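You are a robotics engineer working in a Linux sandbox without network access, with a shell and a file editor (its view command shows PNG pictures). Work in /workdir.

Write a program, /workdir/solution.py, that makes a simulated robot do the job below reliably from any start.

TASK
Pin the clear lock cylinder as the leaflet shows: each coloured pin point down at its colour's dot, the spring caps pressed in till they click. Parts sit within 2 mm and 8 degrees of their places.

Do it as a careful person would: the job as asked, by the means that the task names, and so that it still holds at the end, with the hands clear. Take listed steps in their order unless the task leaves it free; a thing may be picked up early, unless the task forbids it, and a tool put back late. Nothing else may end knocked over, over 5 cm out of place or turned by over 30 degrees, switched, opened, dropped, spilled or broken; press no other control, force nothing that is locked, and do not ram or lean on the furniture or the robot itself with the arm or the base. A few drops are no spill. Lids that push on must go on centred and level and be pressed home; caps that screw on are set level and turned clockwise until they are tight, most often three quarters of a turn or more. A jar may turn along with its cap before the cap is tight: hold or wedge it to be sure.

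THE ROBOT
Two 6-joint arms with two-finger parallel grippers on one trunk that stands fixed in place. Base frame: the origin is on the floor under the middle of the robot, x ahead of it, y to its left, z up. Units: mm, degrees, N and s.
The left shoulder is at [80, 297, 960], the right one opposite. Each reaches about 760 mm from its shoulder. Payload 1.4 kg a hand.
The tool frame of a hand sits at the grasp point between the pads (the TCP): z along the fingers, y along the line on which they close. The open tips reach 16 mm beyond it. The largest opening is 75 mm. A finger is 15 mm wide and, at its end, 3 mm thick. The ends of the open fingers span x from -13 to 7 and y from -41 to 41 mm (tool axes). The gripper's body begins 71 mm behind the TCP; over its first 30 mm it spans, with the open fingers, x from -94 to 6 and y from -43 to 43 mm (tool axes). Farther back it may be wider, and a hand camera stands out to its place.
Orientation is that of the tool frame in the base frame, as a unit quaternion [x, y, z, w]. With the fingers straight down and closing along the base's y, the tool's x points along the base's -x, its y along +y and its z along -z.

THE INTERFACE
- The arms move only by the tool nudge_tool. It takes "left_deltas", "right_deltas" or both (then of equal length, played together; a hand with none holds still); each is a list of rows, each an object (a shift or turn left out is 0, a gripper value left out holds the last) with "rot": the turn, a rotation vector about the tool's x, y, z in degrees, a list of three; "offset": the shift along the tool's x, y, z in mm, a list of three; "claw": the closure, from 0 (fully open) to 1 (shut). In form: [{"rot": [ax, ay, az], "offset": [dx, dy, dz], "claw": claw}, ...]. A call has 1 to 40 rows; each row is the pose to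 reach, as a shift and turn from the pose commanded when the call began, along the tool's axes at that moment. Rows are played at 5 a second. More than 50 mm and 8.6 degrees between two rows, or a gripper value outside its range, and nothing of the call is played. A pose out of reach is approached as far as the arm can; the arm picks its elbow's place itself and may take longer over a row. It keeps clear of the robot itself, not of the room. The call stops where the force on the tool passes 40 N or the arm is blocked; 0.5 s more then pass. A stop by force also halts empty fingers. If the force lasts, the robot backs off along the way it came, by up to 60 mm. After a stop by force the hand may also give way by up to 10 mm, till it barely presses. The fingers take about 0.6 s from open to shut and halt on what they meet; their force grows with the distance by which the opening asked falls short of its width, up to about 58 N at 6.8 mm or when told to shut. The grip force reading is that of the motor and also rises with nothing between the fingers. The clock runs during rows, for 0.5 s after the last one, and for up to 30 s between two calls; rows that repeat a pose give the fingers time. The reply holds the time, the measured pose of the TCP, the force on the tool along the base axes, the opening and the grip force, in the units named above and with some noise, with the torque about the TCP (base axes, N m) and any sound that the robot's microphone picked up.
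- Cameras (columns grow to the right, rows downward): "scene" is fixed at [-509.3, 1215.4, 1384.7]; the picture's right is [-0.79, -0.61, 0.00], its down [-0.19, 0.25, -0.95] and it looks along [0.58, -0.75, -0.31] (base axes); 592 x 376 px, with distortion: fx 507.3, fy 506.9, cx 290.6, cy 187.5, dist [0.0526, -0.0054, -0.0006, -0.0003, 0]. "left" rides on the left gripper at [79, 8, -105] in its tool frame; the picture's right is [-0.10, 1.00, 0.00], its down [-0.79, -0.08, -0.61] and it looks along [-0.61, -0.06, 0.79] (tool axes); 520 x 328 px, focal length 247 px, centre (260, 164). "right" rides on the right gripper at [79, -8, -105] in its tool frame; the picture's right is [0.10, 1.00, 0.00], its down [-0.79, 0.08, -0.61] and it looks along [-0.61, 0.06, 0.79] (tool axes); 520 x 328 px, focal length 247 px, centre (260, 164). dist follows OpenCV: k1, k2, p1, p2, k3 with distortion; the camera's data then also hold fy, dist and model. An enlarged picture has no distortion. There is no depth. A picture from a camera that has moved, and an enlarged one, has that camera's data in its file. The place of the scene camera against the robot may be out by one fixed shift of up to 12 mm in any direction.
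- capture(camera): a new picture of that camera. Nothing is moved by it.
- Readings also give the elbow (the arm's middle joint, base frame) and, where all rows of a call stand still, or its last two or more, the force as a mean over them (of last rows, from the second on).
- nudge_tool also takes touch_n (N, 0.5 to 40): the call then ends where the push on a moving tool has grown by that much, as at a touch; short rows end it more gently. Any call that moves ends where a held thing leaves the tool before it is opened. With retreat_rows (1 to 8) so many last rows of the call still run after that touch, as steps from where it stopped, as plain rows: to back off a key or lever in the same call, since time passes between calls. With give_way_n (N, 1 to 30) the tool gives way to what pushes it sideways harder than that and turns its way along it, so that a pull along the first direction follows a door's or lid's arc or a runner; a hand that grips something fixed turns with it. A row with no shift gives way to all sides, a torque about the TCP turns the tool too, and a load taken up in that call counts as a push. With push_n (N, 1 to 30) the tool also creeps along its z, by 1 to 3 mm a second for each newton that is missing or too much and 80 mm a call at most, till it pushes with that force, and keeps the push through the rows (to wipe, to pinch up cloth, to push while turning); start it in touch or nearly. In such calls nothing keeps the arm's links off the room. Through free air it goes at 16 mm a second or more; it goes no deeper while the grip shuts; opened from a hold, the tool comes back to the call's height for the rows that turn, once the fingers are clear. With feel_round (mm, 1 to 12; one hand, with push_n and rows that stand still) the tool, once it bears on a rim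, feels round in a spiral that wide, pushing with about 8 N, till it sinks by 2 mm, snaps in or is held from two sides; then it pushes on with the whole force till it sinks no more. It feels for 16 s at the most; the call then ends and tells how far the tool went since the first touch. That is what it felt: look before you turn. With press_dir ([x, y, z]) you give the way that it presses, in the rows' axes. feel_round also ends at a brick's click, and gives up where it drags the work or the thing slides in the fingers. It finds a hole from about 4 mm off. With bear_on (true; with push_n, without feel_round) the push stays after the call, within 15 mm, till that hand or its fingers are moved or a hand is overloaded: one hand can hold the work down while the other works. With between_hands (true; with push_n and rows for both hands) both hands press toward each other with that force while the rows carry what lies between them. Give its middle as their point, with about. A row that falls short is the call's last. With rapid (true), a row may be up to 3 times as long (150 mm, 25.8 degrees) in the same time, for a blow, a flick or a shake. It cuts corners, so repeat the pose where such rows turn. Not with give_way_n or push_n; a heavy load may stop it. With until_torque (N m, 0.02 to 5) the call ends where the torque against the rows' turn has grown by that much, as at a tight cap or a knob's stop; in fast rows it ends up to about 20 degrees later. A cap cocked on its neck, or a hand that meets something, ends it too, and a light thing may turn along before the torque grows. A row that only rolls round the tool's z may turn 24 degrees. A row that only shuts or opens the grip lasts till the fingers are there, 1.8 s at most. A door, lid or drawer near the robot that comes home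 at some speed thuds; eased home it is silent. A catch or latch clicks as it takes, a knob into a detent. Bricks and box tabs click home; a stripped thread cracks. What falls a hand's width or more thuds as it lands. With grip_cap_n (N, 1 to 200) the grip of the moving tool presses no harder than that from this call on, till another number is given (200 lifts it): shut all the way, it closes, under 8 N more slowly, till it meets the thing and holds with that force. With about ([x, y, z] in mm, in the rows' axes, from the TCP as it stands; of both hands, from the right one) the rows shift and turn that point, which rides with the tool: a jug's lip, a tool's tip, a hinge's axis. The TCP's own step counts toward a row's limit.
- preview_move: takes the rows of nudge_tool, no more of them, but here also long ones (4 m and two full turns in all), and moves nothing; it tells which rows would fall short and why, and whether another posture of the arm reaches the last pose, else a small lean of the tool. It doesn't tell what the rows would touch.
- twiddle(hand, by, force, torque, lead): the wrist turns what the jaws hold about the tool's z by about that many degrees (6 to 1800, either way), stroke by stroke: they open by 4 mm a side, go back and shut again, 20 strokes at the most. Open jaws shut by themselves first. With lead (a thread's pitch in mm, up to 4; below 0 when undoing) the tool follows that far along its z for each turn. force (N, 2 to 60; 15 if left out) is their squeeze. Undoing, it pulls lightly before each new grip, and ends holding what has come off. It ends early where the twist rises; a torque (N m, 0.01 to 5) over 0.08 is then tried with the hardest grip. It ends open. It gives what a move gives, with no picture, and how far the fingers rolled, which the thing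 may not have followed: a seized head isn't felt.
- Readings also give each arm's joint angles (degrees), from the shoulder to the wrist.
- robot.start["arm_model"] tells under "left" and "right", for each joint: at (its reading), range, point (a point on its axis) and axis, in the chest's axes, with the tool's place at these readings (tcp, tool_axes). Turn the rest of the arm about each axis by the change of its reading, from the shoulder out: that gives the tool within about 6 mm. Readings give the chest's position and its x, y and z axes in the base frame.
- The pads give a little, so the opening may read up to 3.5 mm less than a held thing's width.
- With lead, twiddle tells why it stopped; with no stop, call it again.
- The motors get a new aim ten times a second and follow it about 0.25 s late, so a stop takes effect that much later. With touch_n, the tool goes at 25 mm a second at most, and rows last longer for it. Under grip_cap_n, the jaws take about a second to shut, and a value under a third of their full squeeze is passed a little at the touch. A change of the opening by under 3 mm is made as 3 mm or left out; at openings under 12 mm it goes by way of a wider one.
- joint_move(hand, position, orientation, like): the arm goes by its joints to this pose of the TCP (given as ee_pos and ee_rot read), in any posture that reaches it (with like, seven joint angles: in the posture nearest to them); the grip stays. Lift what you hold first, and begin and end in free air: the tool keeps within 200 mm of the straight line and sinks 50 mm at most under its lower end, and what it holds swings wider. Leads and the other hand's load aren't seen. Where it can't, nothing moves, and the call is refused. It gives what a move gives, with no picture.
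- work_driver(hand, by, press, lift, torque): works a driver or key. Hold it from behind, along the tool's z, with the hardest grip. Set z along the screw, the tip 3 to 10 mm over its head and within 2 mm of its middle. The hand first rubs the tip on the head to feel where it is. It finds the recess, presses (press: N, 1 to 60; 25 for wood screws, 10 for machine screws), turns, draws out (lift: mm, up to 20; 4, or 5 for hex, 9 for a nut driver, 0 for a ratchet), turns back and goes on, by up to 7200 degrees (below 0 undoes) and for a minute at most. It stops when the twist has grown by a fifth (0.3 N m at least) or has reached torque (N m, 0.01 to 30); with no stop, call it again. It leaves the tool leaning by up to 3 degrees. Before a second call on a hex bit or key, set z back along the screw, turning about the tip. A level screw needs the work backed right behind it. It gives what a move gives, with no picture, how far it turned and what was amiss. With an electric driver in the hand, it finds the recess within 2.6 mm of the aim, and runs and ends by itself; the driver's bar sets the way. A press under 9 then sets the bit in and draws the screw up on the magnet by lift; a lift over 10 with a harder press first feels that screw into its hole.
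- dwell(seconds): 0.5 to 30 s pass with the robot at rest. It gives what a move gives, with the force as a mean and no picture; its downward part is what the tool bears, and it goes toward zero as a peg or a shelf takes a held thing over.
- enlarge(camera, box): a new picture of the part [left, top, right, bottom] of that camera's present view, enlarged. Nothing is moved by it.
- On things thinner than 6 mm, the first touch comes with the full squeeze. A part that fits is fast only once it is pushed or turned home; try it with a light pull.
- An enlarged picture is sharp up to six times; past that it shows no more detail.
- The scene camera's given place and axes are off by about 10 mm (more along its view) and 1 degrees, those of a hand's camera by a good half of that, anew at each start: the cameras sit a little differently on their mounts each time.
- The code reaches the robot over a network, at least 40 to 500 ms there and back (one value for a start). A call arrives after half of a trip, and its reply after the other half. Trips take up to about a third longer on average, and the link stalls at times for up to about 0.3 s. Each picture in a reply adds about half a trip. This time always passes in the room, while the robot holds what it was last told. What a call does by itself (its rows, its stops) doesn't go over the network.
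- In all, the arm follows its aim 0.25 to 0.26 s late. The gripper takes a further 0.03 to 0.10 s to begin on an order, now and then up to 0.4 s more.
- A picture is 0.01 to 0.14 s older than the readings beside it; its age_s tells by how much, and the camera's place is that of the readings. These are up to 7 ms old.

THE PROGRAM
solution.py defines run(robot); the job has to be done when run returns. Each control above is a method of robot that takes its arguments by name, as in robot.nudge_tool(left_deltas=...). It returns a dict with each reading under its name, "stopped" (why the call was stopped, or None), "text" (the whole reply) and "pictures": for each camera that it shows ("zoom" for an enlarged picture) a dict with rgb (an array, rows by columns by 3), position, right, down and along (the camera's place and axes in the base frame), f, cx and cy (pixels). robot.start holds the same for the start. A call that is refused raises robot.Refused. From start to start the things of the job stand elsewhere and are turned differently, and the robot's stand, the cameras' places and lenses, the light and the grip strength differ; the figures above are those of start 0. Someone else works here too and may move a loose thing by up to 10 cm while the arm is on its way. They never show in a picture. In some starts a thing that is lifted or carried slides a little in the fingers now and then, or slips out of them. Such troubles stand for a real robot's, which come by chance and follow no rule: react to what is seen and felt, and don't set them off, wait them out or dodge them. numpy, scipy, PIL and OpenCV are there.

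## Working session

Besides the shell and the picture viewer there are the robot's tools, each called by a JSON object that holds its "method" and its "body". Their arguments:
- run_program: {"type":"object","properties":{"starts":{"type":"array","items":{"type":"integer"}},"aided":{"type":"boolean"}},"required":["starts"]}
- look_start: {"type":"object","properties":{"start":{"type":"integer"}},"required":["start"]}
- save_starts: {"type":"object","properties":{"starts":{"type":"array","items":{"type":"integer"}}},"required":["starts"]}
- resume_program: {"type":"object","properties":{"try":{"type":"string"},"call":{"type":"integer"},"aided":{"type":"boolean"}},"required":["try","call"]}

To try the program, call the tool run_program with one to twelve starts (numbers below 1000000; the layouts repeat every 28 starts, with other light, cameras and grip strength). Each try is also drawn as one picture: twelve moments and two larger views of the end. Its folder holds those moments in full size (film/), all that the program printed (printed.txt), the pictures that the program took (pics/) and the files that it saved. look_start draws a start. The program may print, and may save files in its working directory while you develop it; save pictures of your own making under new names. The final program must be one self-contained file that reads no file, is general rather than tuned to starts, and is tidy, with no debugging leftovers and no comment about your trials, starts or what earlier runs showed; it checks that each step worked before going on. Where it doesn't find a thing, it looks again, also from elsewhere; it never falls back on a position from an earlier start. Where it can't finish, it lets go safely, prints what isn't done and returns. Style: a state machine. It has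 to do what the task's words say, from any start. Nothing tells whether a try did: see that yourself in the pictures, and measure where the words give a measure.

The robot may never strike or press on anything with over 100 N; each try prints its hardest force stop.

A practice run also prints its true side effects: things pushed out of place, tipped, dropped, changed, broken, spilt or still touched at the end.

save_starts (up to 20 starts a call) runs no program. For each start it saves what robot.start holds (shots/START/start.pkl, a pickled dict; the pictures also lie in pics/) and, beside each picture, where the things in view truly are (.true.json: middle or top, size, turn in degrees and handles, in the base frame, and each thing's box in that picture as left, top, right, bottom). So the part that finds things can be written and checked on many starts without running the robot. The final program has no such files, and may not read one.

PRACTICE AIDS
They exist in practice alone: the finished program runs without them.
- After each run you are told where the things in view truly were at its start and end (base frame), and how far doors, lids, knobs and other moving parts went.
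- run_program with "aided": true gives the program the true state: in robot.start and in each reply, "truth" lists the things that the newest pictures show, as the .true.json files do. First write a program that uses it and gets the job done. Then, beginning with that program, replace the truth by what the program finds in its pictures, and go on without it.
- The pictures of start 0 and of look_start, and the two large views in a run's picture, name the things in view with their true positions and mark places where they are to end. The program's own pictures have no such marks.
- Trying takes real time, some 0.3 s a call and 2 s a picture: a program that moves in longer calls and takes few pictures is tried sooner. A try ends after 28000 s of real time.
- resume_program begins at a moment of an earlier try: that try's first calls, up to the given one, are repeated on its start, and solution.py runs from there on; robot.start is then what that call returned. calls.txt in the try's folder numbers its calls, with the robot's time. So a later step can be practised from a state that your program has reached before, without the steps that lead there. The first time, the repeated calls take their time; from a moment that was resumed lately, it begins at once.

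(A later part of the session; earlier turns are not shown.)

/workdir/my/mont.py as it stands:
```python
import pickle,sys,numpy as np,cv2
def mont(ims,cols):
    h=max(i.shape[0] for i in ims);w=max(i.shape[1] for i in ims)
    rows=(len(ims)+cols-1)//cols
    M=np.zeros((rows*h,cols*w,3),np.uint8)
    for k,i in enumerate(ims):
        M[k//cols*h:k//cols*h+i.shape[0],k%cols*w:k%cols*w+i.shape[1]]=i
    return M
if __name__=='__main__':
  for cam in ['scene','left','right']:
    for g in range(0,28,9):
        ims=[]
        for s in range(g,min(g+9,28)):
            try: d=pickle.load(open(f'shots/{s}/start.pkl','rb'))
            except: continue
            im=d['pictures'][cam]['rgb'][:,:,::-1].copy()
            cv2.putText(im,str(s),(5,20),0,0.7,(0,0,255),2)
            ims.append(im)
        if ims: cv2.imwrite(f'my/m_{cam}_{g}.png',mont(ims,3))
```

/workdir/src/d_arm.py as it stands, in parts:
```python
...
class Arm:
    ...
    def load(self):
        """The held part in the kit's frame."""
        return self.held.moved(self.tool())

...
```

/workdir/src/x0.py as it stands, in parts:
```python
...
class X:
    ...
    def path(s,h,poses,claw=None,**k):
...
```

View /workdir/runs/052_start3027/film.png

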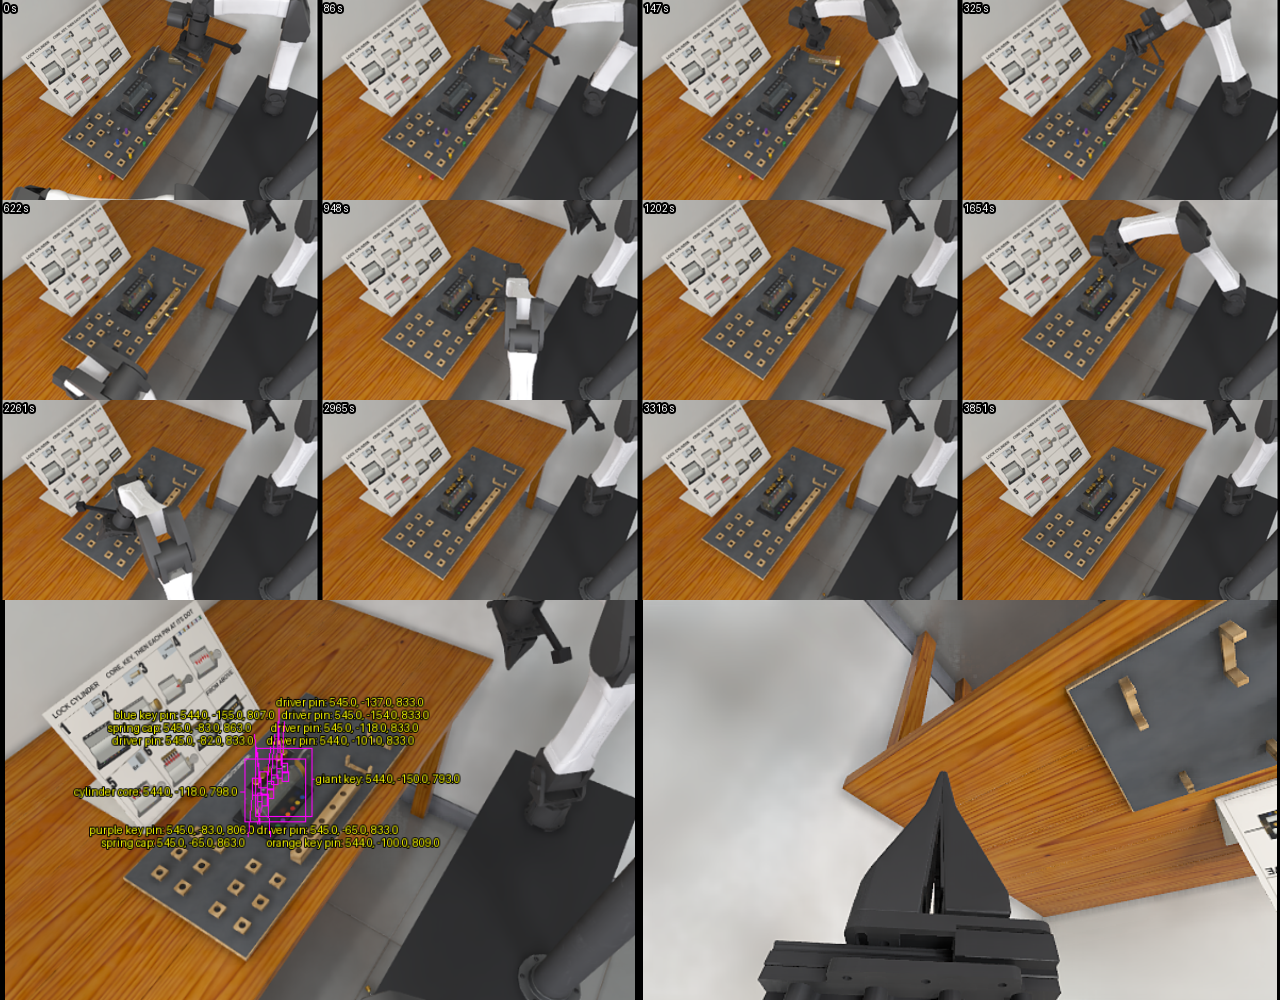

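```bash
cd /workdir; ls runs/052_start3027 | head; wc -l runs/052_start3027/calls.txt; head -5 runs/052_start3027/calls.txt | cut -c1-300; grep -n -i -E "slip|left the|thud|lost|gone" runs/052_start3027/calls.txt | cut -c1-250 | head -20; ls runs/052_start3027/pics | wc -l; cat my/lib.py
```

```text
calls.txt
film
film.png
pics
printed.txt
solution.py
2002 runs/052_start3027/calls.txt
1 0.9 s joint_move
2 1.9 s joint_move
3 5.4 s nudge_tool
4 8.9 s nudge_tool
5 13.3 s nudge_tool
2356
import sys,os,pickle,glob,json,time
sys.path.insert(0,'/workdir/my')
from mont import mont
for _f in sorted(glob.glob('/workdir/src/[a-h]_*.py')):
    exec(compile(open(_f).read(),_f,'exec'))
np.set_printoptions(precision=2,suppress=True,linewidth=220)
def mkview(d):
    v=View.__new__(View);v.__dict__.update(d);return v
def load(p): return pickle.load(open(p,'rb'))
def canvas(v,s=2): return cv2.resize(v.rgb[:,:,::-1].copy(),None,fx=s,fy=s,interpolation=cv2.INTER_CUBIC)
def dots(im,px,s=2,col=(0,255,0),r=1):
    for p in px:
        if np.abs(p).max()<1e4: cv2.circle(im,tuple(np.rint(((p+.5)*s-.5)*16).astype(int).tolist()),int(r*16),col,-1,cv2.LINE_AA,4)
def show(ims,cols,name='a'): cv2.imwrite('/workdir/my/%s.png'%name,mont(ims,cols))
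def logs(d):
    f=open(d+'/log.pk','rb');o=[]
    while True:
        try:o.append(pickle.load(f))
        except Exception:return o
def ortho(views,o,u,w,ur,wr,s=4,step=10,gam=1):
    U,W=np.meshgrid(np.arange(ur[0],ur[1],1/s),np.arange(wr[1],wr[0],-1/s));P=np.array(o)+U[...,None]*u+W[...,None]*w
    im=np.zeros((*U.shape,3),np.uint8)
    for v in views:
        px=v.project(P);m=v.shows(px,0);im[m]=sample(v.rgb,px)[m][:,::-1]
    im=(255*(im/255.)**gam).astype(np.uint8)
    for a in range(-500,500,step):
        for b in range(-500,500,step):
            if ur[0]<=a<ur[1] and wr[0]<b<=wr[1]: cv2.drawMarker(im,(int((a-ur[0])*s),int((wr[1]-b)*s)),(255,255,0),0,4)
        if ur[0]<=a<ur[1]: cv2.putText(im,str(a),(int((a-ur[0])*s)-8,10),0,.33,(255,100,0))
        if wr[0]<a<=wr[1]: cv2.putText(im,str(a),(0,int((wr[1]-a)*s)+3),0,.33,(255,100,0))
    return im
def overlay(v,parts,s=1,r=.7):
    im=canvas(v,s)
    for p in parts:
        rows=p.edges(apply(inv(p.frame),v.eye));P=apply(p.frame,rows[:,0]);P=P[~behind(P,v.eye,SCREENS)];dots(im,v.project(P),s,r=r)
    return im
def moves(d):
    Lg=logs(d);rb=type('R',(),dict(start=Lg[0][2]));A={n:Arm(rb,n) for n in('left','right')};out=dict(left=[],right=[])
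    for i,(name,k,r) in enumerate(Lg):
        if name=='joint_move': a=A[k['hand']];a.aim=a.q;a.note(r)
        if name=='nudge_tool':
            for h,a in A.items():
                if h+'_deltas' in k:
                    aims=np.array([a.aim]+[inverse(forward(a.aim)@pose(turn(w['rot']),w['offset'])) for w in k[h+'_deltas']]);q0=a.q;a.aim=aims[-1];a.note(r)
                    out[h].append(dict(n=i,aims=aims,q0=q0,q=a.q,r=r))
    return out
def getarms(path):
    st,extra,n=load(path);arms=[]
    for d in st:
        a=Arm.__new__(Arm);a.__dict__.update(d);a.wide=mkview(d['wide']);a.__dict__.pop('droop',None);a.sounds='';a.shunned=[];a.held=None if d['held'] is None else Part(*d['held']);a.note(a.reply);arms.append(a)
    arms[0].other,arms[1].other=arms[::-1]
    for a in arms: a.robot=type('R',(),dict(start=load('/workdir/shots/0/start.pkl')))
    return arms,extra
def views(d,lo=0,hi=1e9):
    f=open(d+'/views.pk','rb');o=[]
    while True:
        try:x=pickle.load(f)
        except Exception:return o
        if x['n']>hi: return o
        if x['n']>=lo: x['rgb']=cv2.imdecode(x['rgb'],1);x['free']=cv2.imdecode(x['free'],0);o.append(mkview(x))
def survey(k):
    d='/workdir/sur/%d'%k
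    c='/workdir/sur/c%d.pkl'%k
    if not os.path.exists(c):
        pickle.dump([v.__dict__ for v in views(d) if v.size[0]>1000],open(c,'wb'))
    V=[mkview(x) for x in load(c)]
    return V,truth(k)
def truth(k):
    T={}
    for t in load('/workdir/sur/%d/ck_sur.pkl'%k)[1]: T[t['name'],tuple(t['centre'])]=t
    for f in glob.glob('/workdir/shots/%d/pics/*.true.json'%k)+glob.glob('/workdir/shots/%d/*.true.json'%k):
        J=json.load(open(f));J=J if isinstance(J,list) else J.get('things',[])
        for t in J:
            if 'centre' in t and not any(t['name']==n and norm(np.subtract(c,t['centre']))<4 for n,c in T): T[t['name'],tuple(t['centre'])]=t
    T=list(T.values());key=[t for t in T if 'giant' in t['name']][0]
    o=np.array([key['centre'][0]-82,key['centre'][1]+181,740])
    kind=lambda n:{'cylinder':'core','giant':'key','spring':'cap'}.get(n.split()[0],n.split()[0])
    return [dict(t,at=np.array(t['centre'])-o,kind=kind(t['name'])) for t in T]
def crop(v,P,span=50,n=100):
    w=unit(P-v.eye);r=unit(np.cross(w,EZ) if abs(w[2])<.999 else EX);d=np.cross(w,r)
    g=(np.arange(n)-n/2+.5)*span/n;G=P+g[None,:,None]*r+g[:,None,None]*d
    return sample(v.rgb,v.project(G))[:,:,::-1].copy()
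def world(k):
    arms,_=getarms('/workdir/sur/%d/ck_sur.pkl'%k)
    P=[Part(kind,f) for s,kind,f in load('/workdir/sur/w%d.pkl'%k)]
    if k==11:
        P=[p for p in P if norm(p.middle-(-171,62,12))>5]+[Part.at('cap',(-163,58,15),unit([-.75,.5,-.41]))]
    return arms,P
class _U(pickle.Unpickler):
    def persistent_load(s,i): return globals().get(i)
def jl(run,n,name=''):
    j,n,name,Lock.frame=_U(open(sorted(glob.glob('/workdir/runs/%s/ck/%04d_*%s'%(run,n,name)))[0],'rb')).load();return j
def cks(run): return [(int(os.path.basename(f)[:4]),os.path.basename(f)[9:],f) for f in sorted(glob.glob('/workdir/runs/%s/ck/*'%run))]
def jf(f):
    j,n,name,Lock.frame=_U(open(f,'rb')).load();return j
def overlay(v,parts,s=1,r=.7):
    im=canvas(v,s)
    for p in parts:
        rows=p.edges(apply(inv(p.frame),v.eye));P=apply(p.frame,rows[:,0]);px=v.project(P[~screened(P,v.eye)]);dots(im,px[v.shows(px)],s,r=r)
    return im
```

```bash
cd /workdir; cat src/d_arm.py
```

```text
# ---------------------------------------------------------------- one arm

STIFFNESS = np.radians([80, 80, 80, 12, 12, 12])       # N m for each degree of a joint
FRICTION = np.array([.26, .28, .4, .5, .5, .42])       # degrees by which a joint trails its aim
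WEIGHT = dict(core=3., key=1.1)


class Trouble(Exception):
    """A step did not work out."""


def read_camera(picture):
    axes = Rotation.from_matrix(np.array([picture[k] for k in ('right', 'down', 'along')]).T)
    return pose(axes.as_matrix(), picture['position'])


class Arm:
    """One arm with its camera: learns where the hand truly is and moves it in the kit's frame."""

    # What the arm's readings leave out: joint zeros, camera mount, shoulder place, sag,
    # play, and a remainder that fades as the joints move on.
    ZERO, MOUNT, SHOULDER, SAG, PLAY, REST = (slice(6 * k, 6 * k + 6) for k in range(6))
    USUAL = np.r_[np.zeros(18), 0, .05, .02, .5, .4, 0, -.17, -.05, 0, -.03, -.03, -.06, np.zeros(6)]
    DOUBT = np.r_[.6, .6, .6, 3, 3, 3, 5, 5, 6, 1, 1, 1, 15, 15, 15, .4, .4, 4,
                  .001, .05, .1, .3, .3, .001, .08, .03, .03, .04, .04, .04,
                  .12, .05, .05, .1, .1, .1]

    def __init__(self, robot, name):
        self.robot, self.name = robot, name
        self.side = 1 if name == 'left' else -1
        start = robot.start
        first_joint = np.array(start['arm_model'][name]['point'][0]) * (1, 1, 0)
        self.shoulder = pose(at=np.round(start['chest position']) + first_joint)
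        self.home = np.array([45 * self.side, 0, 100, 70, 0, 0.])
        self.unlearn()
        self.way, self.lag, self.friction = np.zeros(6), np.zeros(6), FRICTION
        self.q = self.aim = self.joints(start)
        self.gap = start[name + '_finger_gap']
        self.reply = start
        self.mount = inv(self.read_pose(start)) @ read_camera(start['pictures'][name])
        self.wide = View(start['pictures'][name])
        self.knows_fingers = self.knows_aim = self.crept = False
        self.held = None                            # the part in the fingers, in the tool's frame
        self.lost = None                            # the last one, where it left them unasked
        self.shunned = []                           # poses of the tool in which a step has failed
        self.sounds = ''
        self.other = None

    # ---- readings

    def read_pose(self, reply):
        return pose(Rotation.from_quat(reply[self.name + '_ee_rot']).as_matrix(),
                    reply[self.name + '_ee_pos'])

    def joints(self, reply):
        """The joint angles, made finer by the tool's pose in the same reply."""
        a, s = reply[self.name + '_joint angles'], self.side
        q = np.array([-s * a[0], a[1], a[3], a[4], s * (a[5] - 90), -s * a[6]])
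        model, read = self.shoulder @ forward(q), self.read_pose(reply)
        weight = 1 / np.array([.08, .08, .08, .04, .04, .04])
        miss = weight * np.r_[read[:3, 3] - model[:3, 3], turn_of(read @ inv(model))]
        slopes = jacobian(q) * weight[:, None]
        return q + np.linalg.solve(slopes.T @ slopes + np.eye(6) / .035**2, slopes.T @ miss)

    def note(self, reply):
        q = self.joints(reply)
        moved = q - self.q
        self.way = np.clip(self.way + moved * (np.abs(moved) > .04) / .15, -1, 1)
        keep = np.ones(len(self.errors))
        keep[self.REST] = np.exp(-.003 - np.abs(moved) / 3 - np.abs(moved).max() / 20)
        self.errors = self.errors * keep
        self.spread = self.spread * np.outer(keep, keep) + np.diag((1 - keep**2) * self.DOUBT**2)
        self.q, self.gap, self.reply = q, reply[self.name + '_finger_gap'], reply
        self.sounds += str(reply.get('heard') or '')
        self.friction = FRICTION + (0, .07, 0, 0, 0, 0) * np.abs(gravity_torque(q))
        self.lag = self.aim + self.droop(q) - q

    def strain(self):
        """How far each joint is held off its aim, beyond what friction explains."""
        return self.lag - np.clip(self.lag, -1.3 * self.friction, 1.3 * self.friction)

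    def give(self, q, point, force):
        """How far the joints yield to a force (N, in the kit's axes) on a point of the tool."""
        return np.degrees(force @ self.root[:3, :3] @ jacobian(q, point)[:3]) / 1000 / STIFFNESS

    def droop(self, q):
        if self.held is None or self.held.small:
            return np.zeros(6)
        return self.give(q, self.held.middle, -WEIGHT[self.held.kind] * EZ)

    # ---- where the hand truly is

    def bent(self, q, errors, torque):
        return (q + errors[self.ZERO] + errors[self.SAG] * torque + errors[self.PLAY] * self.way
                + errors[self.REST] - .07 * self.strain())

    def camera(self, errors=None, torque=None):
        errors = self.errors if errors is None else errors
        torque = gravity_torque(self.q) if torque is None else torque
        return (self.in_kit @ twist(errors[self.SHOULDER]) @ forward(self.bent(self.q, errors, torque))
                @ self.mount @ twist(errors[self.MOUNT]))

    @property
    def root(self):
        return self.in_kit @ twist(self.errors[self.SHOULDER])

    @property
    def lens(self):
        """The camera's pose in the tool's frame."""
        return self.mount @ twist(self.errors[self.MOUNT])

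    def tool(self, q=None):
        """The true pose of the tool, now or at other joint readings."""
        q = self.q if q is None else q
        return self.root @ forward(self.bent(q, self.errors, gravity_torque(q)))

    def load(self):
        """The held part in the kit's frame."""
        return self.held.moved(self.tool())

    def solve(self, tool):
        """The joint readings at which the tool truly has a pose (roughly, for a stack of poses)."""
        q = inverse(inv(self.root) @ tool)
        near = q - self.errors[self.ZERO] if q.ndim == 1 and not np.isnan(q).any() else self.q
        return q - self.bent(0, self.errors, gravity_torque(near))

    def camera_slopes(self):
        torque = gravity_torque(self.q)
        back = inv(self.camera(torque=torque))
        steps = np.array([back @ self.camera(self.errors + .001 * e, torque)
                          for e in np.eye(len(self.errors))])
        return np.c_[steps[:, :3, 3], np.degrees(steps[:, (2, 0, 1), (1, 2, 0)])].T / .001

    def unlearn(self):
        self.in_kit, self.errors, self.spread = None, self.USUAL.copy(), np.diag(self.DOUBT**2)

    def learn(self, seen, information):
        """Takes a camera pose, found with this much information, into the arm's errors."""
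        noise = inv(information + 1e-6 * np.eye(6)) + np.diag([.1, .1, .1, .02, .02, .02])**2
        before = self.errors
        for _ in range(3):
            slopes, step = self.camera_slopes(), inv(self.camera()) @ seen
            miss = np.r_[step[:3, 3], turn_of(step)]
            gain = self.spread @ slopes.T @ inv(slopes @ self.spread @ slopes.T + noise)
            self.errors = before + gain @ (miss + slopes @ (self.errors - before))
            if norm(miss) < 3:
                break
        self.spread = self.spread - gain @ slopes @ self.spread
        self.spread = (self.spread + self.spread.T) / 2

    # ---- looking

    def view_of(self, picture):
        self.crept |= stride(read_camera(picture), self.read_pose(self.reply) @ self.mount) > 2.3
        margin = 1 if self.knows_fingers else 8
        hidden = [apply(inv(self.lens), hull) for hull in hand_hulls(self.gap, margin)]
        return View(picture, None if self.in_kit is None else self.camera(), hidden)

    def snap(self):
        return self.view_of(self.robot.capture(camera=self.name)['pictures'][self.name])

    def enlarge(self, pixel, times):
        half = self.wide.size / times / 2
        middle = np.clip(pixel, half, self.wide.size - half)
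        box = np.rint(np.r_[middle - half, middle + half]).astype(int).tolist()
        return self.view_of(self.robot.enlarge(camera=self.name, box=box)['pictures']['zoom'])

    def panorama(self):
        """The whole view at twice the detail, put together from its enlarged quarters."""
        w, h = (self.wide.size // 2).tolist()
        tiles = [[self.robot.enlarge(camera=self.name, box=[x, y, x + w, y + h])['pictures']['zoom']
                  for x in (0, w)] for y in (0, h)]
        whole = joined(*[joined(upper['rgb'], lower['rgb']) for upper, lower in zip(*tiles)])
        return self.view_of(dict(tiles[0][0], rgb=whole))

    def close_up(self, point, span):
        """An enlarged view, span mm high, round a point."""
        wide = self.wide
        wide.camera = self.camera()
        return self.enlarge(wide.project(point), np.clip(wide.size[1] / span / wide.scale(point), 1.2, 6))

    def at_rest(self, take):
        """The views that take() returns, taken again if the arm has moved since its last readings."""
        for _ in range(3):
            self.crept = False
            views = take()
            if not self.crept:
                break
            self.note(self.robot.dwell(seconds=1))
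        return views

    def locate(self, views, rods=()):
        """Corrects the hand's place by views taken just now; tells how well they matched the kit."""
        slopes, camera = self.camera_slopes(), self.camera()
        spread = slopes @ self.spread @ slopes.T + np.diag([.15, .15, .15, .03, .03, .03])**2
        for widen, enough in ((1, .4), (12, .52)):
            x, information, share, lock = fit_camera(views, camera, spread * widen, rods, .3 * widen)
            if share > enough:
                break
        else:
            return 0
        if widen > 1:
            self.spread[self.REST, self.REST] += widen * np.diag(self.DOUBT[self.REST]**2)
        unbiased = x + np.linalg.solve(information + 1e-3 * np.eye(6), inv(spread * widen) @ x)
        self.learn(camera @ twist(unbiased), information)
        Lock.frame = lock
        for view in views:
            view.camera = self.camera()
        return share

    def learn_fingers(self):
        """Finds how the camera sits on the hand from the fingers' outline, open and shut."""
        views = []
        for gap in (FULL_GAP, 20):
            self.grip(gap)
            views.append(self.enlarge((260, 185), 2.2))
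            views[-1].free[:], views[-1].gap = 1, self.gap
        spread = self.spread[self.MOUNT, self.MOUNT]
        x, information, share = fit_edges(
            views, lambda eye, x, view: finger_edges(view.gap),
            lambda x, view: inv(self.mount @ twist(self.errors[self.MOUNT] + x)), spread)
        if share > .5:
            noise = inv(information + 1e-6 * np.eye(6)) + np.diag([.3, .1, .3, .02, .02, .02])**2
            gain = self.spread[:, self.MOUNT] @ inv(spread + noise)
            self.errors = self.errors + self.spread[:, self.MOUNT] @ inv(spread) @ x
            self.spread = self.spread - gain @ self.spread[self.MOUNT]
            self.knows_fingers = True

    # ---- moving

    def anchor(self):
        """Makes the present pose the commanded one, so that the aim is known exactly."""
        here = self.shoulder @ forward(self.q)
        self.aim, self.knows_aim = self.q, True
        try:
            self.note(self.robot.joint_move(
                hand=self.name, position=here[:3, 3].tolist(),
                orientation=Rotation.from_matrix(here[:3, :3]).as_quat().tolist(),
                like=self.reply[self.name + '_joint angles']))
        except self.robot.Refused:
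            self.knows_aim = False

    def play(self, aims, gap=None, **options):
        """Sends joint aims as rows, the fingers going to gap at the end; tells whether all were played."""
        aims = [row for a, b in zip([self.aim, *aims], aims)
                for row in np.linspace(a, b, 2 + int(stride(forward(a), forward(b)) / 45))[1:]]
        for first in range(0, len(aims), 40):
            batch, back = aims[first:first + 40], inv(forward(self.aim))
            steps = [back @ forward(aim) for aim in batch]
            rows = [dict(rot=turn_of(s).tolist(), offset=s[:3, 3].tolist()) for s in steps]
            if gap is not None and first + 40 >= len(aims):
                for row in rows[-3:]:
                    row['claw'] = float(np.clip(1 - gap / FULL_GAP, 0, 1))
            reply = self.robot.nudge_tool(**{self.name + '_deltas': rows}, **options)
            self.aim = batch[-1]
            self.note(reply)
            self.other.note(reply)
            cut_short = reply['stopped'] or 'short by' in reply['text']
            for arm in (self.other, self):
                # A stop takes the aims of both arms away.
                if cut_short or not arm.knows_aim:
                    arm.anchor()
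            if self.held and self.gap < 2:
                self.lost, self.held = self.load(), None
                raise Trouble(f'the {self.lost.kind} slipped out of the fingers')
            if cut_short:
                return False
        return True

    def follow(self, path, gap=None, push=np.zeros(6)):
        """Takes the joints along a path, aiming past it by what friction holds them back."""
        aims, at = [], self.q
        lead = np.clip(self.lag / self.friction, -.5, .5)
        path = np.array(path)
        moving = np.abs(path - at).max(0) > .03
        for k, q in enumerate(path):
            ahead = path[min(k + 1, len(path) - 1)] - at
            lead = np.where(moving & (np.abs(ahead) > .01), np.sign(ahead), lead)
            aims.append(q - self.droop(q) + lead * self.friction + push)
            at = q
        return self.play(aims, gap)

    def travel(self, *stations, gap=None, pace=30):
        """Goes by the joints through other joint readings, easing in and out."""
        corners = np.vstack([np.linspace(a, b, 7)[:-1] for a, b in zip([self.q, *stations], stations)]
                            + [stations[-1]])
        poses = [forward(q) for q in corners]
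        gone = np.cumsum([0, *map(stride, poses, poses[1:])])
        marks = gone[-1] * eased(gone[-1] / pace)
        return self.follow(np.array([np.interp(marks, gone, joint) for joint in corners.T]).T, gap)

    def route(self, goal, room):
        """Stations on a free way to other joint readings; room(q) is the clearance along a path."""
        ends = min(room(self.q[None])[0], 14), min(room(goal[None])[0], 14)
        best, widest = [goal], -np.inf
        for lift, lower, home in [(0, 0, 0), (40, 0, 0), (0, 40, 0), (40, 40, 0), (100, 40, 0),
                                  (40, 100, 0), (160, 0, 0), (0, 160, 0), (160, 50, 0),
                                  (50, 160, 0), (160, 160, 0), (160, 160, 1)]:
            stations = [*self.risen(self.q, lift), *[self.home] * home,
                        *self.risen(goal, lower)[::-1], goal]
            path = np.vstack([np.linspace(a, b, 3 + int(np.abs(a - b).max() / 2))
                              for a, b in zip([self.q, *stations], stations)])
            tips = np.array([forward(q)[:3, 3] for q in path])
            wanted = np.minimum(14, np.minimum(ends[0] - 1.5 + .1 * norm(tips - tips[0]),
                                               ends[1] - 1.5 + .1 * norm(tips - tips[-1])))
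            spare = (room(path) - wanted).min()
            if spare > widest:
                best, widest = stations, spare
            if spare >= 0:
                break
        if widest < -8:
            raise Trouble(f'no free way for the {self.name} hand')
        return best

    def risen(self, q, height):
        """Joint readings on the way up from others, drawing in where the arm is too short."""
        stations, tool = [], forward(q)
        for _ in range(0, height, 20):
            tool = shifted(tool, 20 * EZ)
            for _ in range(12):
                if joint_room(inverse(tool)) > 0:
                    q = inverse(tool)
                    break
                tool = shifted(tool, -4 * unit(tool[:3, 3] * (1, 1, 0)))
            else:
                q = np.clip(q - (0, 2.5, 0, 0, 0, 0), JOINT_LOW, JOINT_HIGH)
                tool = forward(q)
            stations.append(q)
        return stations

    def balls(self):
        """The whole arm as it stands, for the other arm to keep clear of."""
        return np.vstack([carried(self.tool(), hand_balls(self.gap)[-41:]),
                          carried(self.tool(), np.array([[-10, 0, -12, 22 + self.gap / 3]])),
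                          link_balls(self.root, self.q)])

    def glide(self, goal, pace=12, gap=None, push=np.zeros(6)):
        """Takes the tool along a straight line to a pose."""
        here = self.tool()
        rows = max(norm(goal[:3, 3] - here[:3, 3]) / pace, norm(turn_of(inv(here) @ goal)) / 4)
        path = [self.solve(between(here, goal, s)) for s in eased(rows)]
        if joint_room(np.array(path)).min() < -2.5:
            raise Trouble(f'the {self.name} hand cannot reach')
        return self.follow(path, gap, push)

    def miss(self, goal, point):
        here = self.tool()
        return np.r_[apply(goal, point) - apply(here, point), turn_of(goal @ inv(here))]

    def trim(self, goal, point=(0, 0, 0), within=(.6, .6, 1.2), turned=1.2, tries=6):
        """Works a point of the tool to its goal with the few joints that serve best.

        A joint at rest jumps when it breaks free, so each one that moves adds some scatter.
        """
        weight = 1 / np.r_[within, np.broadcast_to(turned, 3)]
        extra = np.zeros(6)
        for _ in range(tries):
            miss = self.miss(goal, point) * weight
            if np.abs(miss).max() < 1:
                return True
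            axes = np.kron(np.eye(2), self.root[:3, :3])
            step = fewest_joints(axes @ jacobian(self.q, point) * weight[:, None], miss,
                                 .17 * self.friction)
            before, way = self.q, np.sign(step)
            extra = np.where(extra * way > 0, extra, 0)
            resting = np.clip(self.lag, -.5 * self.friction, .5 * self.friction)
            aim = self.q - self.droop(self.q) + np.where(way, step + way * self.friction + extra, resting)
            if not self.play([aim - .5 * step, aim - .15 * step, aim]):
                return False
            extra += np.where((self.q - before) * way < .3 * np.abs(step), .2 * way * self.friction, 0)
        return np.abs(self.miss(goal, point) * weight).max() < 1

    def lean(self, rest, point, forces):
        """From the aim rest, leans a point of the tool on what it touches with each force in turn."""
        return self.play([rest + self.give(self.q, point, force) for force in forces])

    def grip(self, gap, force=200):
        self.play([self.aim], gap, grip_cap_n=force)


def stride(a, b):
    """The size of a step between two poses in mm, a degree counting as six."""
    return max(norm(a[:3, 3] - b[:3, 3]), 6 * norm(turn_of(inv(a) @ b)))


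def eased(rows):
    """Shares of a way that would take so many rows at full pace, with a soft start and end."""
    count = int(np.ceil(rows)) + 3
    speed = np.minimum(1, np.minimum(np.arange(1, count + 1) / 2.5, np.arange(count, 0, -1) / 4.5))
    return np.cumsum(speed) / speed.sum()


def fewest_joints(slopes, miss, scatter):
    """The joint step with the least expected miss, counting each moved joint's scatter."""
    best, least = None, np.inf
    for chosen in list(itertools.product((0, 1), repeat=6))[1:]:
        used = slopes * chosen
        step = np.linalg.solve(used.T @ used + .02 * np.eye(6), used.T @ miss)
        stuck = np.abs(step) < 1.2 * scatter
        cost = ((miss - used @ step)**2).sum() + ((used * scatter * (1 + stuck))**2).sum()
        if cost < least:
            best, least = step, cost
    return best


def sweeping(push, toward):
    """Forces that keep up a push while a sideways force grows, weaving from side to side."""
    share = np.linspace(0, 1, 13)[:, None]
    weave = .6 * np.sin(5 * np.pi * share) * np.cross(unit(push), toward)
    return [*(push + (.3 + .7 * share) * (toward + weave)), 1.5 * push, 1.5 * push]
```

```bash
cd /workdir; cat runs/052_start3027/printed.txt | head; ls runs/052_start3027/pics | sed -n '1,6p'; ls runs/052_start3027/film; awk '$2>840 && $2<1260' runs/052_start3027/calls.txt | awk '{printf "%s:%s:%s ", $1,$2,substr($4,1,3)}'; echo; cat runs/052_start3027/pics/$(ls runs/052_start3027/pics | sed -n '801p') | head -c 700
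```

```text
Setback: the cap slipped out of the fingers
Setback: the cap is not where it was seen
Setback: the cap is not seen in the fingers
Setback: no cap is found within reach
Setback: the cap is not where it was seen
Setback: no cap is found within reach
Setback: no cap is found within reach
Setback: no cap is found within reach
Setback: no cap is found within reach
Setback: no cap is found within reach
000_left.json
000_left.png
000_right.json
000_right.png
000_scene.json
000_scene.png
00_0s.png
01_86s.png
02_147s.png
03_325s.png
04_622s.png
05_948s.png
06_1202s.png
07_1654s.png
08_2261s.png
09_2965s.png
10_3316s.png
11_3851s.png
446:840.3:nud 447:842.7:nud 448:847.0:nud 449:847.3:cap 450:847.8:enl 451:848.3:enl 452:850.9:nud 453:852.3:nud 454:854.3:nud 455:856.2:nud 456:857.4:nud 457:859.8:nud 458:864.6:nud 459:865.0:cap 460:865.5:enl 461:867.3:nud 462:868.7:nud 463:870.1:nud 464:872.3:nud 465:873.7:nud 466:875.0:nud 467:877.6:nud 468:881.1:nud 469:881.4:cap 470:881.8:enl 471:882.3:enl 472:885.1:nud 473:886.5:nud 474:887.9:nud 475:889.3:nud 476:891.4:nud 477:894.8:nud 478:896.4:nud 479:897.4:nud 480:899.8:nud 481:903.8:nud 482:904.1:cap 483:904.5:enl 484:906.7:nud 485:908.9:nud 486:910.3:nud 487:911.7:nud 488:914.3:nud 489:918.0:nud 490:918.3:cap 491:918.8:enl 492:919.3:enl 493:921.6:nud 494:923.0:nud 495:924.4:nud 496:926.4:nud 497:929.9:nud 498:931.7:nud 499:932.9:nud 500:935.4:nud 501:938.3:nud 502:938.6:cap 503:939.0:enl 504:939.5:enl 505:947.9:nud 506:948.2:cap 507:948.7:enl 508:957.0:nud 509:958.4:nud 510:961.0:nud 511:962.5:nud 512:963.9:nud 513:965.3:nud 514:967.0:nud 515:968.2:nud 516:970.8:nud 517:973.3:nud 518:974.3:joi 519:975.3:joi 520:977.1:nud 521:986.1:nud 522:987.3:nud 523:995.3:nud 524:995.6:enl 525:996.1:enl 526:996.5:enl 527:997.0:enl 528:1006.2:nud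 529:1007.2:nud 530:1007.6:enl 531:1008.0:enl 532:1008.5:enl 533:1009.0:enl 534:1011.9:nud 535:1012.2:enl 536:1012.7:enl 537:1013.2:enl 538:1013.7:enl 539:1028.4:nud 540:1028.7:enl 541:1029.2:enl 542:1029.6:enl 543:1030.0:enl 544:1033.8:nud 545:1034.1:enl 546:1034.6:enl 547:1035.1:enl 548:1035.5:enl 549:1037.5:dwe 550:1037.8:enl 551:1038.2:enl 552:1038.7:enl 553:1039.2:enl 554:1041.2:dwe 555:1041.5:enl 556:1042.0:enl 557:1042.4:enl 558:1042.8:enl 559:1052.0:nud 560:1053.2:nud 561:1053.5:enl 562:1054.0:enl 563:1054.4:enl 564:1054.9:enl 565:1072.4:nud 566:1077.6:nud 567:1077.9:enl 568:1078.3:enl 569:1079.0:enl 570:1079.5:enl 571:1082.5:nud 572:1082.8:enl 573:1083.3:enl 574:1083.8:enl 575:1084.2:enl 576:1093.3:nud 577:1095.5:nud 578:1095.8:enl 579:1096.2:enl 580:1096.6:enl 581:1097.0:enl 582:1099.9:nud 583:1100.1:enl 584:1100.6:enl 585:1101.0:enl 586:1101.5:enl 587:1109.0:nud 588:1114.8:nud 589:1115.1:enl 590:1115.6:enl 591:1116.0:enl 592:1116.6:enl 593:1120.4:nud 594:1120.9:enl 595:1121.3:enl 596:1121.8:enl 597:1122.2:enl 598:1125.5:nud 599:1125.8:enl 600:1126.2:enl 601:1126.6:enl 602:1127.0:enl 603:1129.0:dwe 604:1129.3:enl 605:1129.8:enl 606:1130.3:enl 607:1130.7:enl 608:1132.7:dwe 609:1133.0:enl 610:1133.5:enl 611:1133.9:enl 612:1134.4:enl 613:1136.3:dwe 614:1145.3:nud 615:1147.7:nud 616:1148.0:enl 617:1148.4:enl 618:1148.8:enl 619:1149.4:enl 620:1151.8:nud 621:1152.1:enl 622:1152.5:enl 623:1153.0:enl 624:1153.4:enl 625:1155.3:dwe 626:1155.6:enl 627:1156.1:enl 628:1156.5:enl 629:1157.1:enl 630:1161.3:nud 631:1161.7:enl 632:1162.1:enl 633:1162.6:enl 634:1163.0:enl 635:1165.7:nud 636:1166.0:enl 637:1166.5:enl 638:1166.9:enl 639:1167.3:enl 640:1202.5:nud 641:1207.1:nud 642:1207.4:enl 643:1207.9:enl 644:1208.3:enl 645:1208.7:enl 646:1211.3:nud 647:1211.7:enl 648:1212.1:enl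 649:1212.6:enl 650:1213.0:enl 651:1215.4:nud 652:1215.7:enl 653:1216.1:enl 654:1216.6:enl 655:1217.1:enl 656:1226.1:nud 657:1228.8:nud 658:1229.1:enl 659:1229.5:enl 660:1230.0:enl 661:1230.4:enl 
{"position": [503.5, -333.8, 1042.4], "right": [-0.9526, -0.3005, -0.0476], "down": [-0.304, 0.9336, 0.1897], "along": [-0.0127, 0.1951, -0.9807], "f": 493.5, "cx": 0.0, "cy": 328.0, "age_s": 0.09}
```

```bash
cd /workdir; python3 - <<'E'
import glob,os,json,cv2,numpy as np,sys
sys.path.insert(0,'my')
from mont import mont
d='runs/052_start3027'
calls=[l.split() for l in open(d+'/calls.txt')]
pics=sorted(glob.glob(d+'/pics/*.png'),key=lambda f:int(os.path.basename(f).split('_')[0]))[3:]
pc=[c for c in calls if c[3] in('capture','enlarge')]
print(len(pics),len(pc),pics[:3])
m={int(c[0]):p for c,p in zip(pc,pics)}
ims=[]
for n in (502,503,504,506,507):
    j=json.load(open(m[n][:-3]+'json'));print(n,m[n],j['position'],j['along'])
    ims.append(cv2.imread(m[n]))
cv2.imwrite('my/a.png',mont(ims,3))
E
```

```text
1175 1175 ['runs/052_start3027/pics/008_left.png', 'runs/052_start3027/pics/010_left.png', 'runs/052_start3027/pics/013_left.png']
502 runs/052_start3027/pics/553_left.png [366.6, -88.7, 958.8] [0.9322, -0.3237, -0.1621]
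503 runs/052_start3027/pics/554_zoom.png [366.7, -88.6, 959.0] [0.9321, -0.324, -0.1621]
504 runs/052_start3027/pics/555_zoom.png [366.7, -88.6, 959.0] [0.9321, -0.3241, -0.162]
506 runs/052_start3027/pics/558_left.png [436.0, -81.3, 887.7] [-0.4152, -0.5265, -0.7419]
507 runs/052_start3027/pics/559_zoom.png [435.9, -81.3, 887.7] [-0.4152, -0.5264, -0.742]
```

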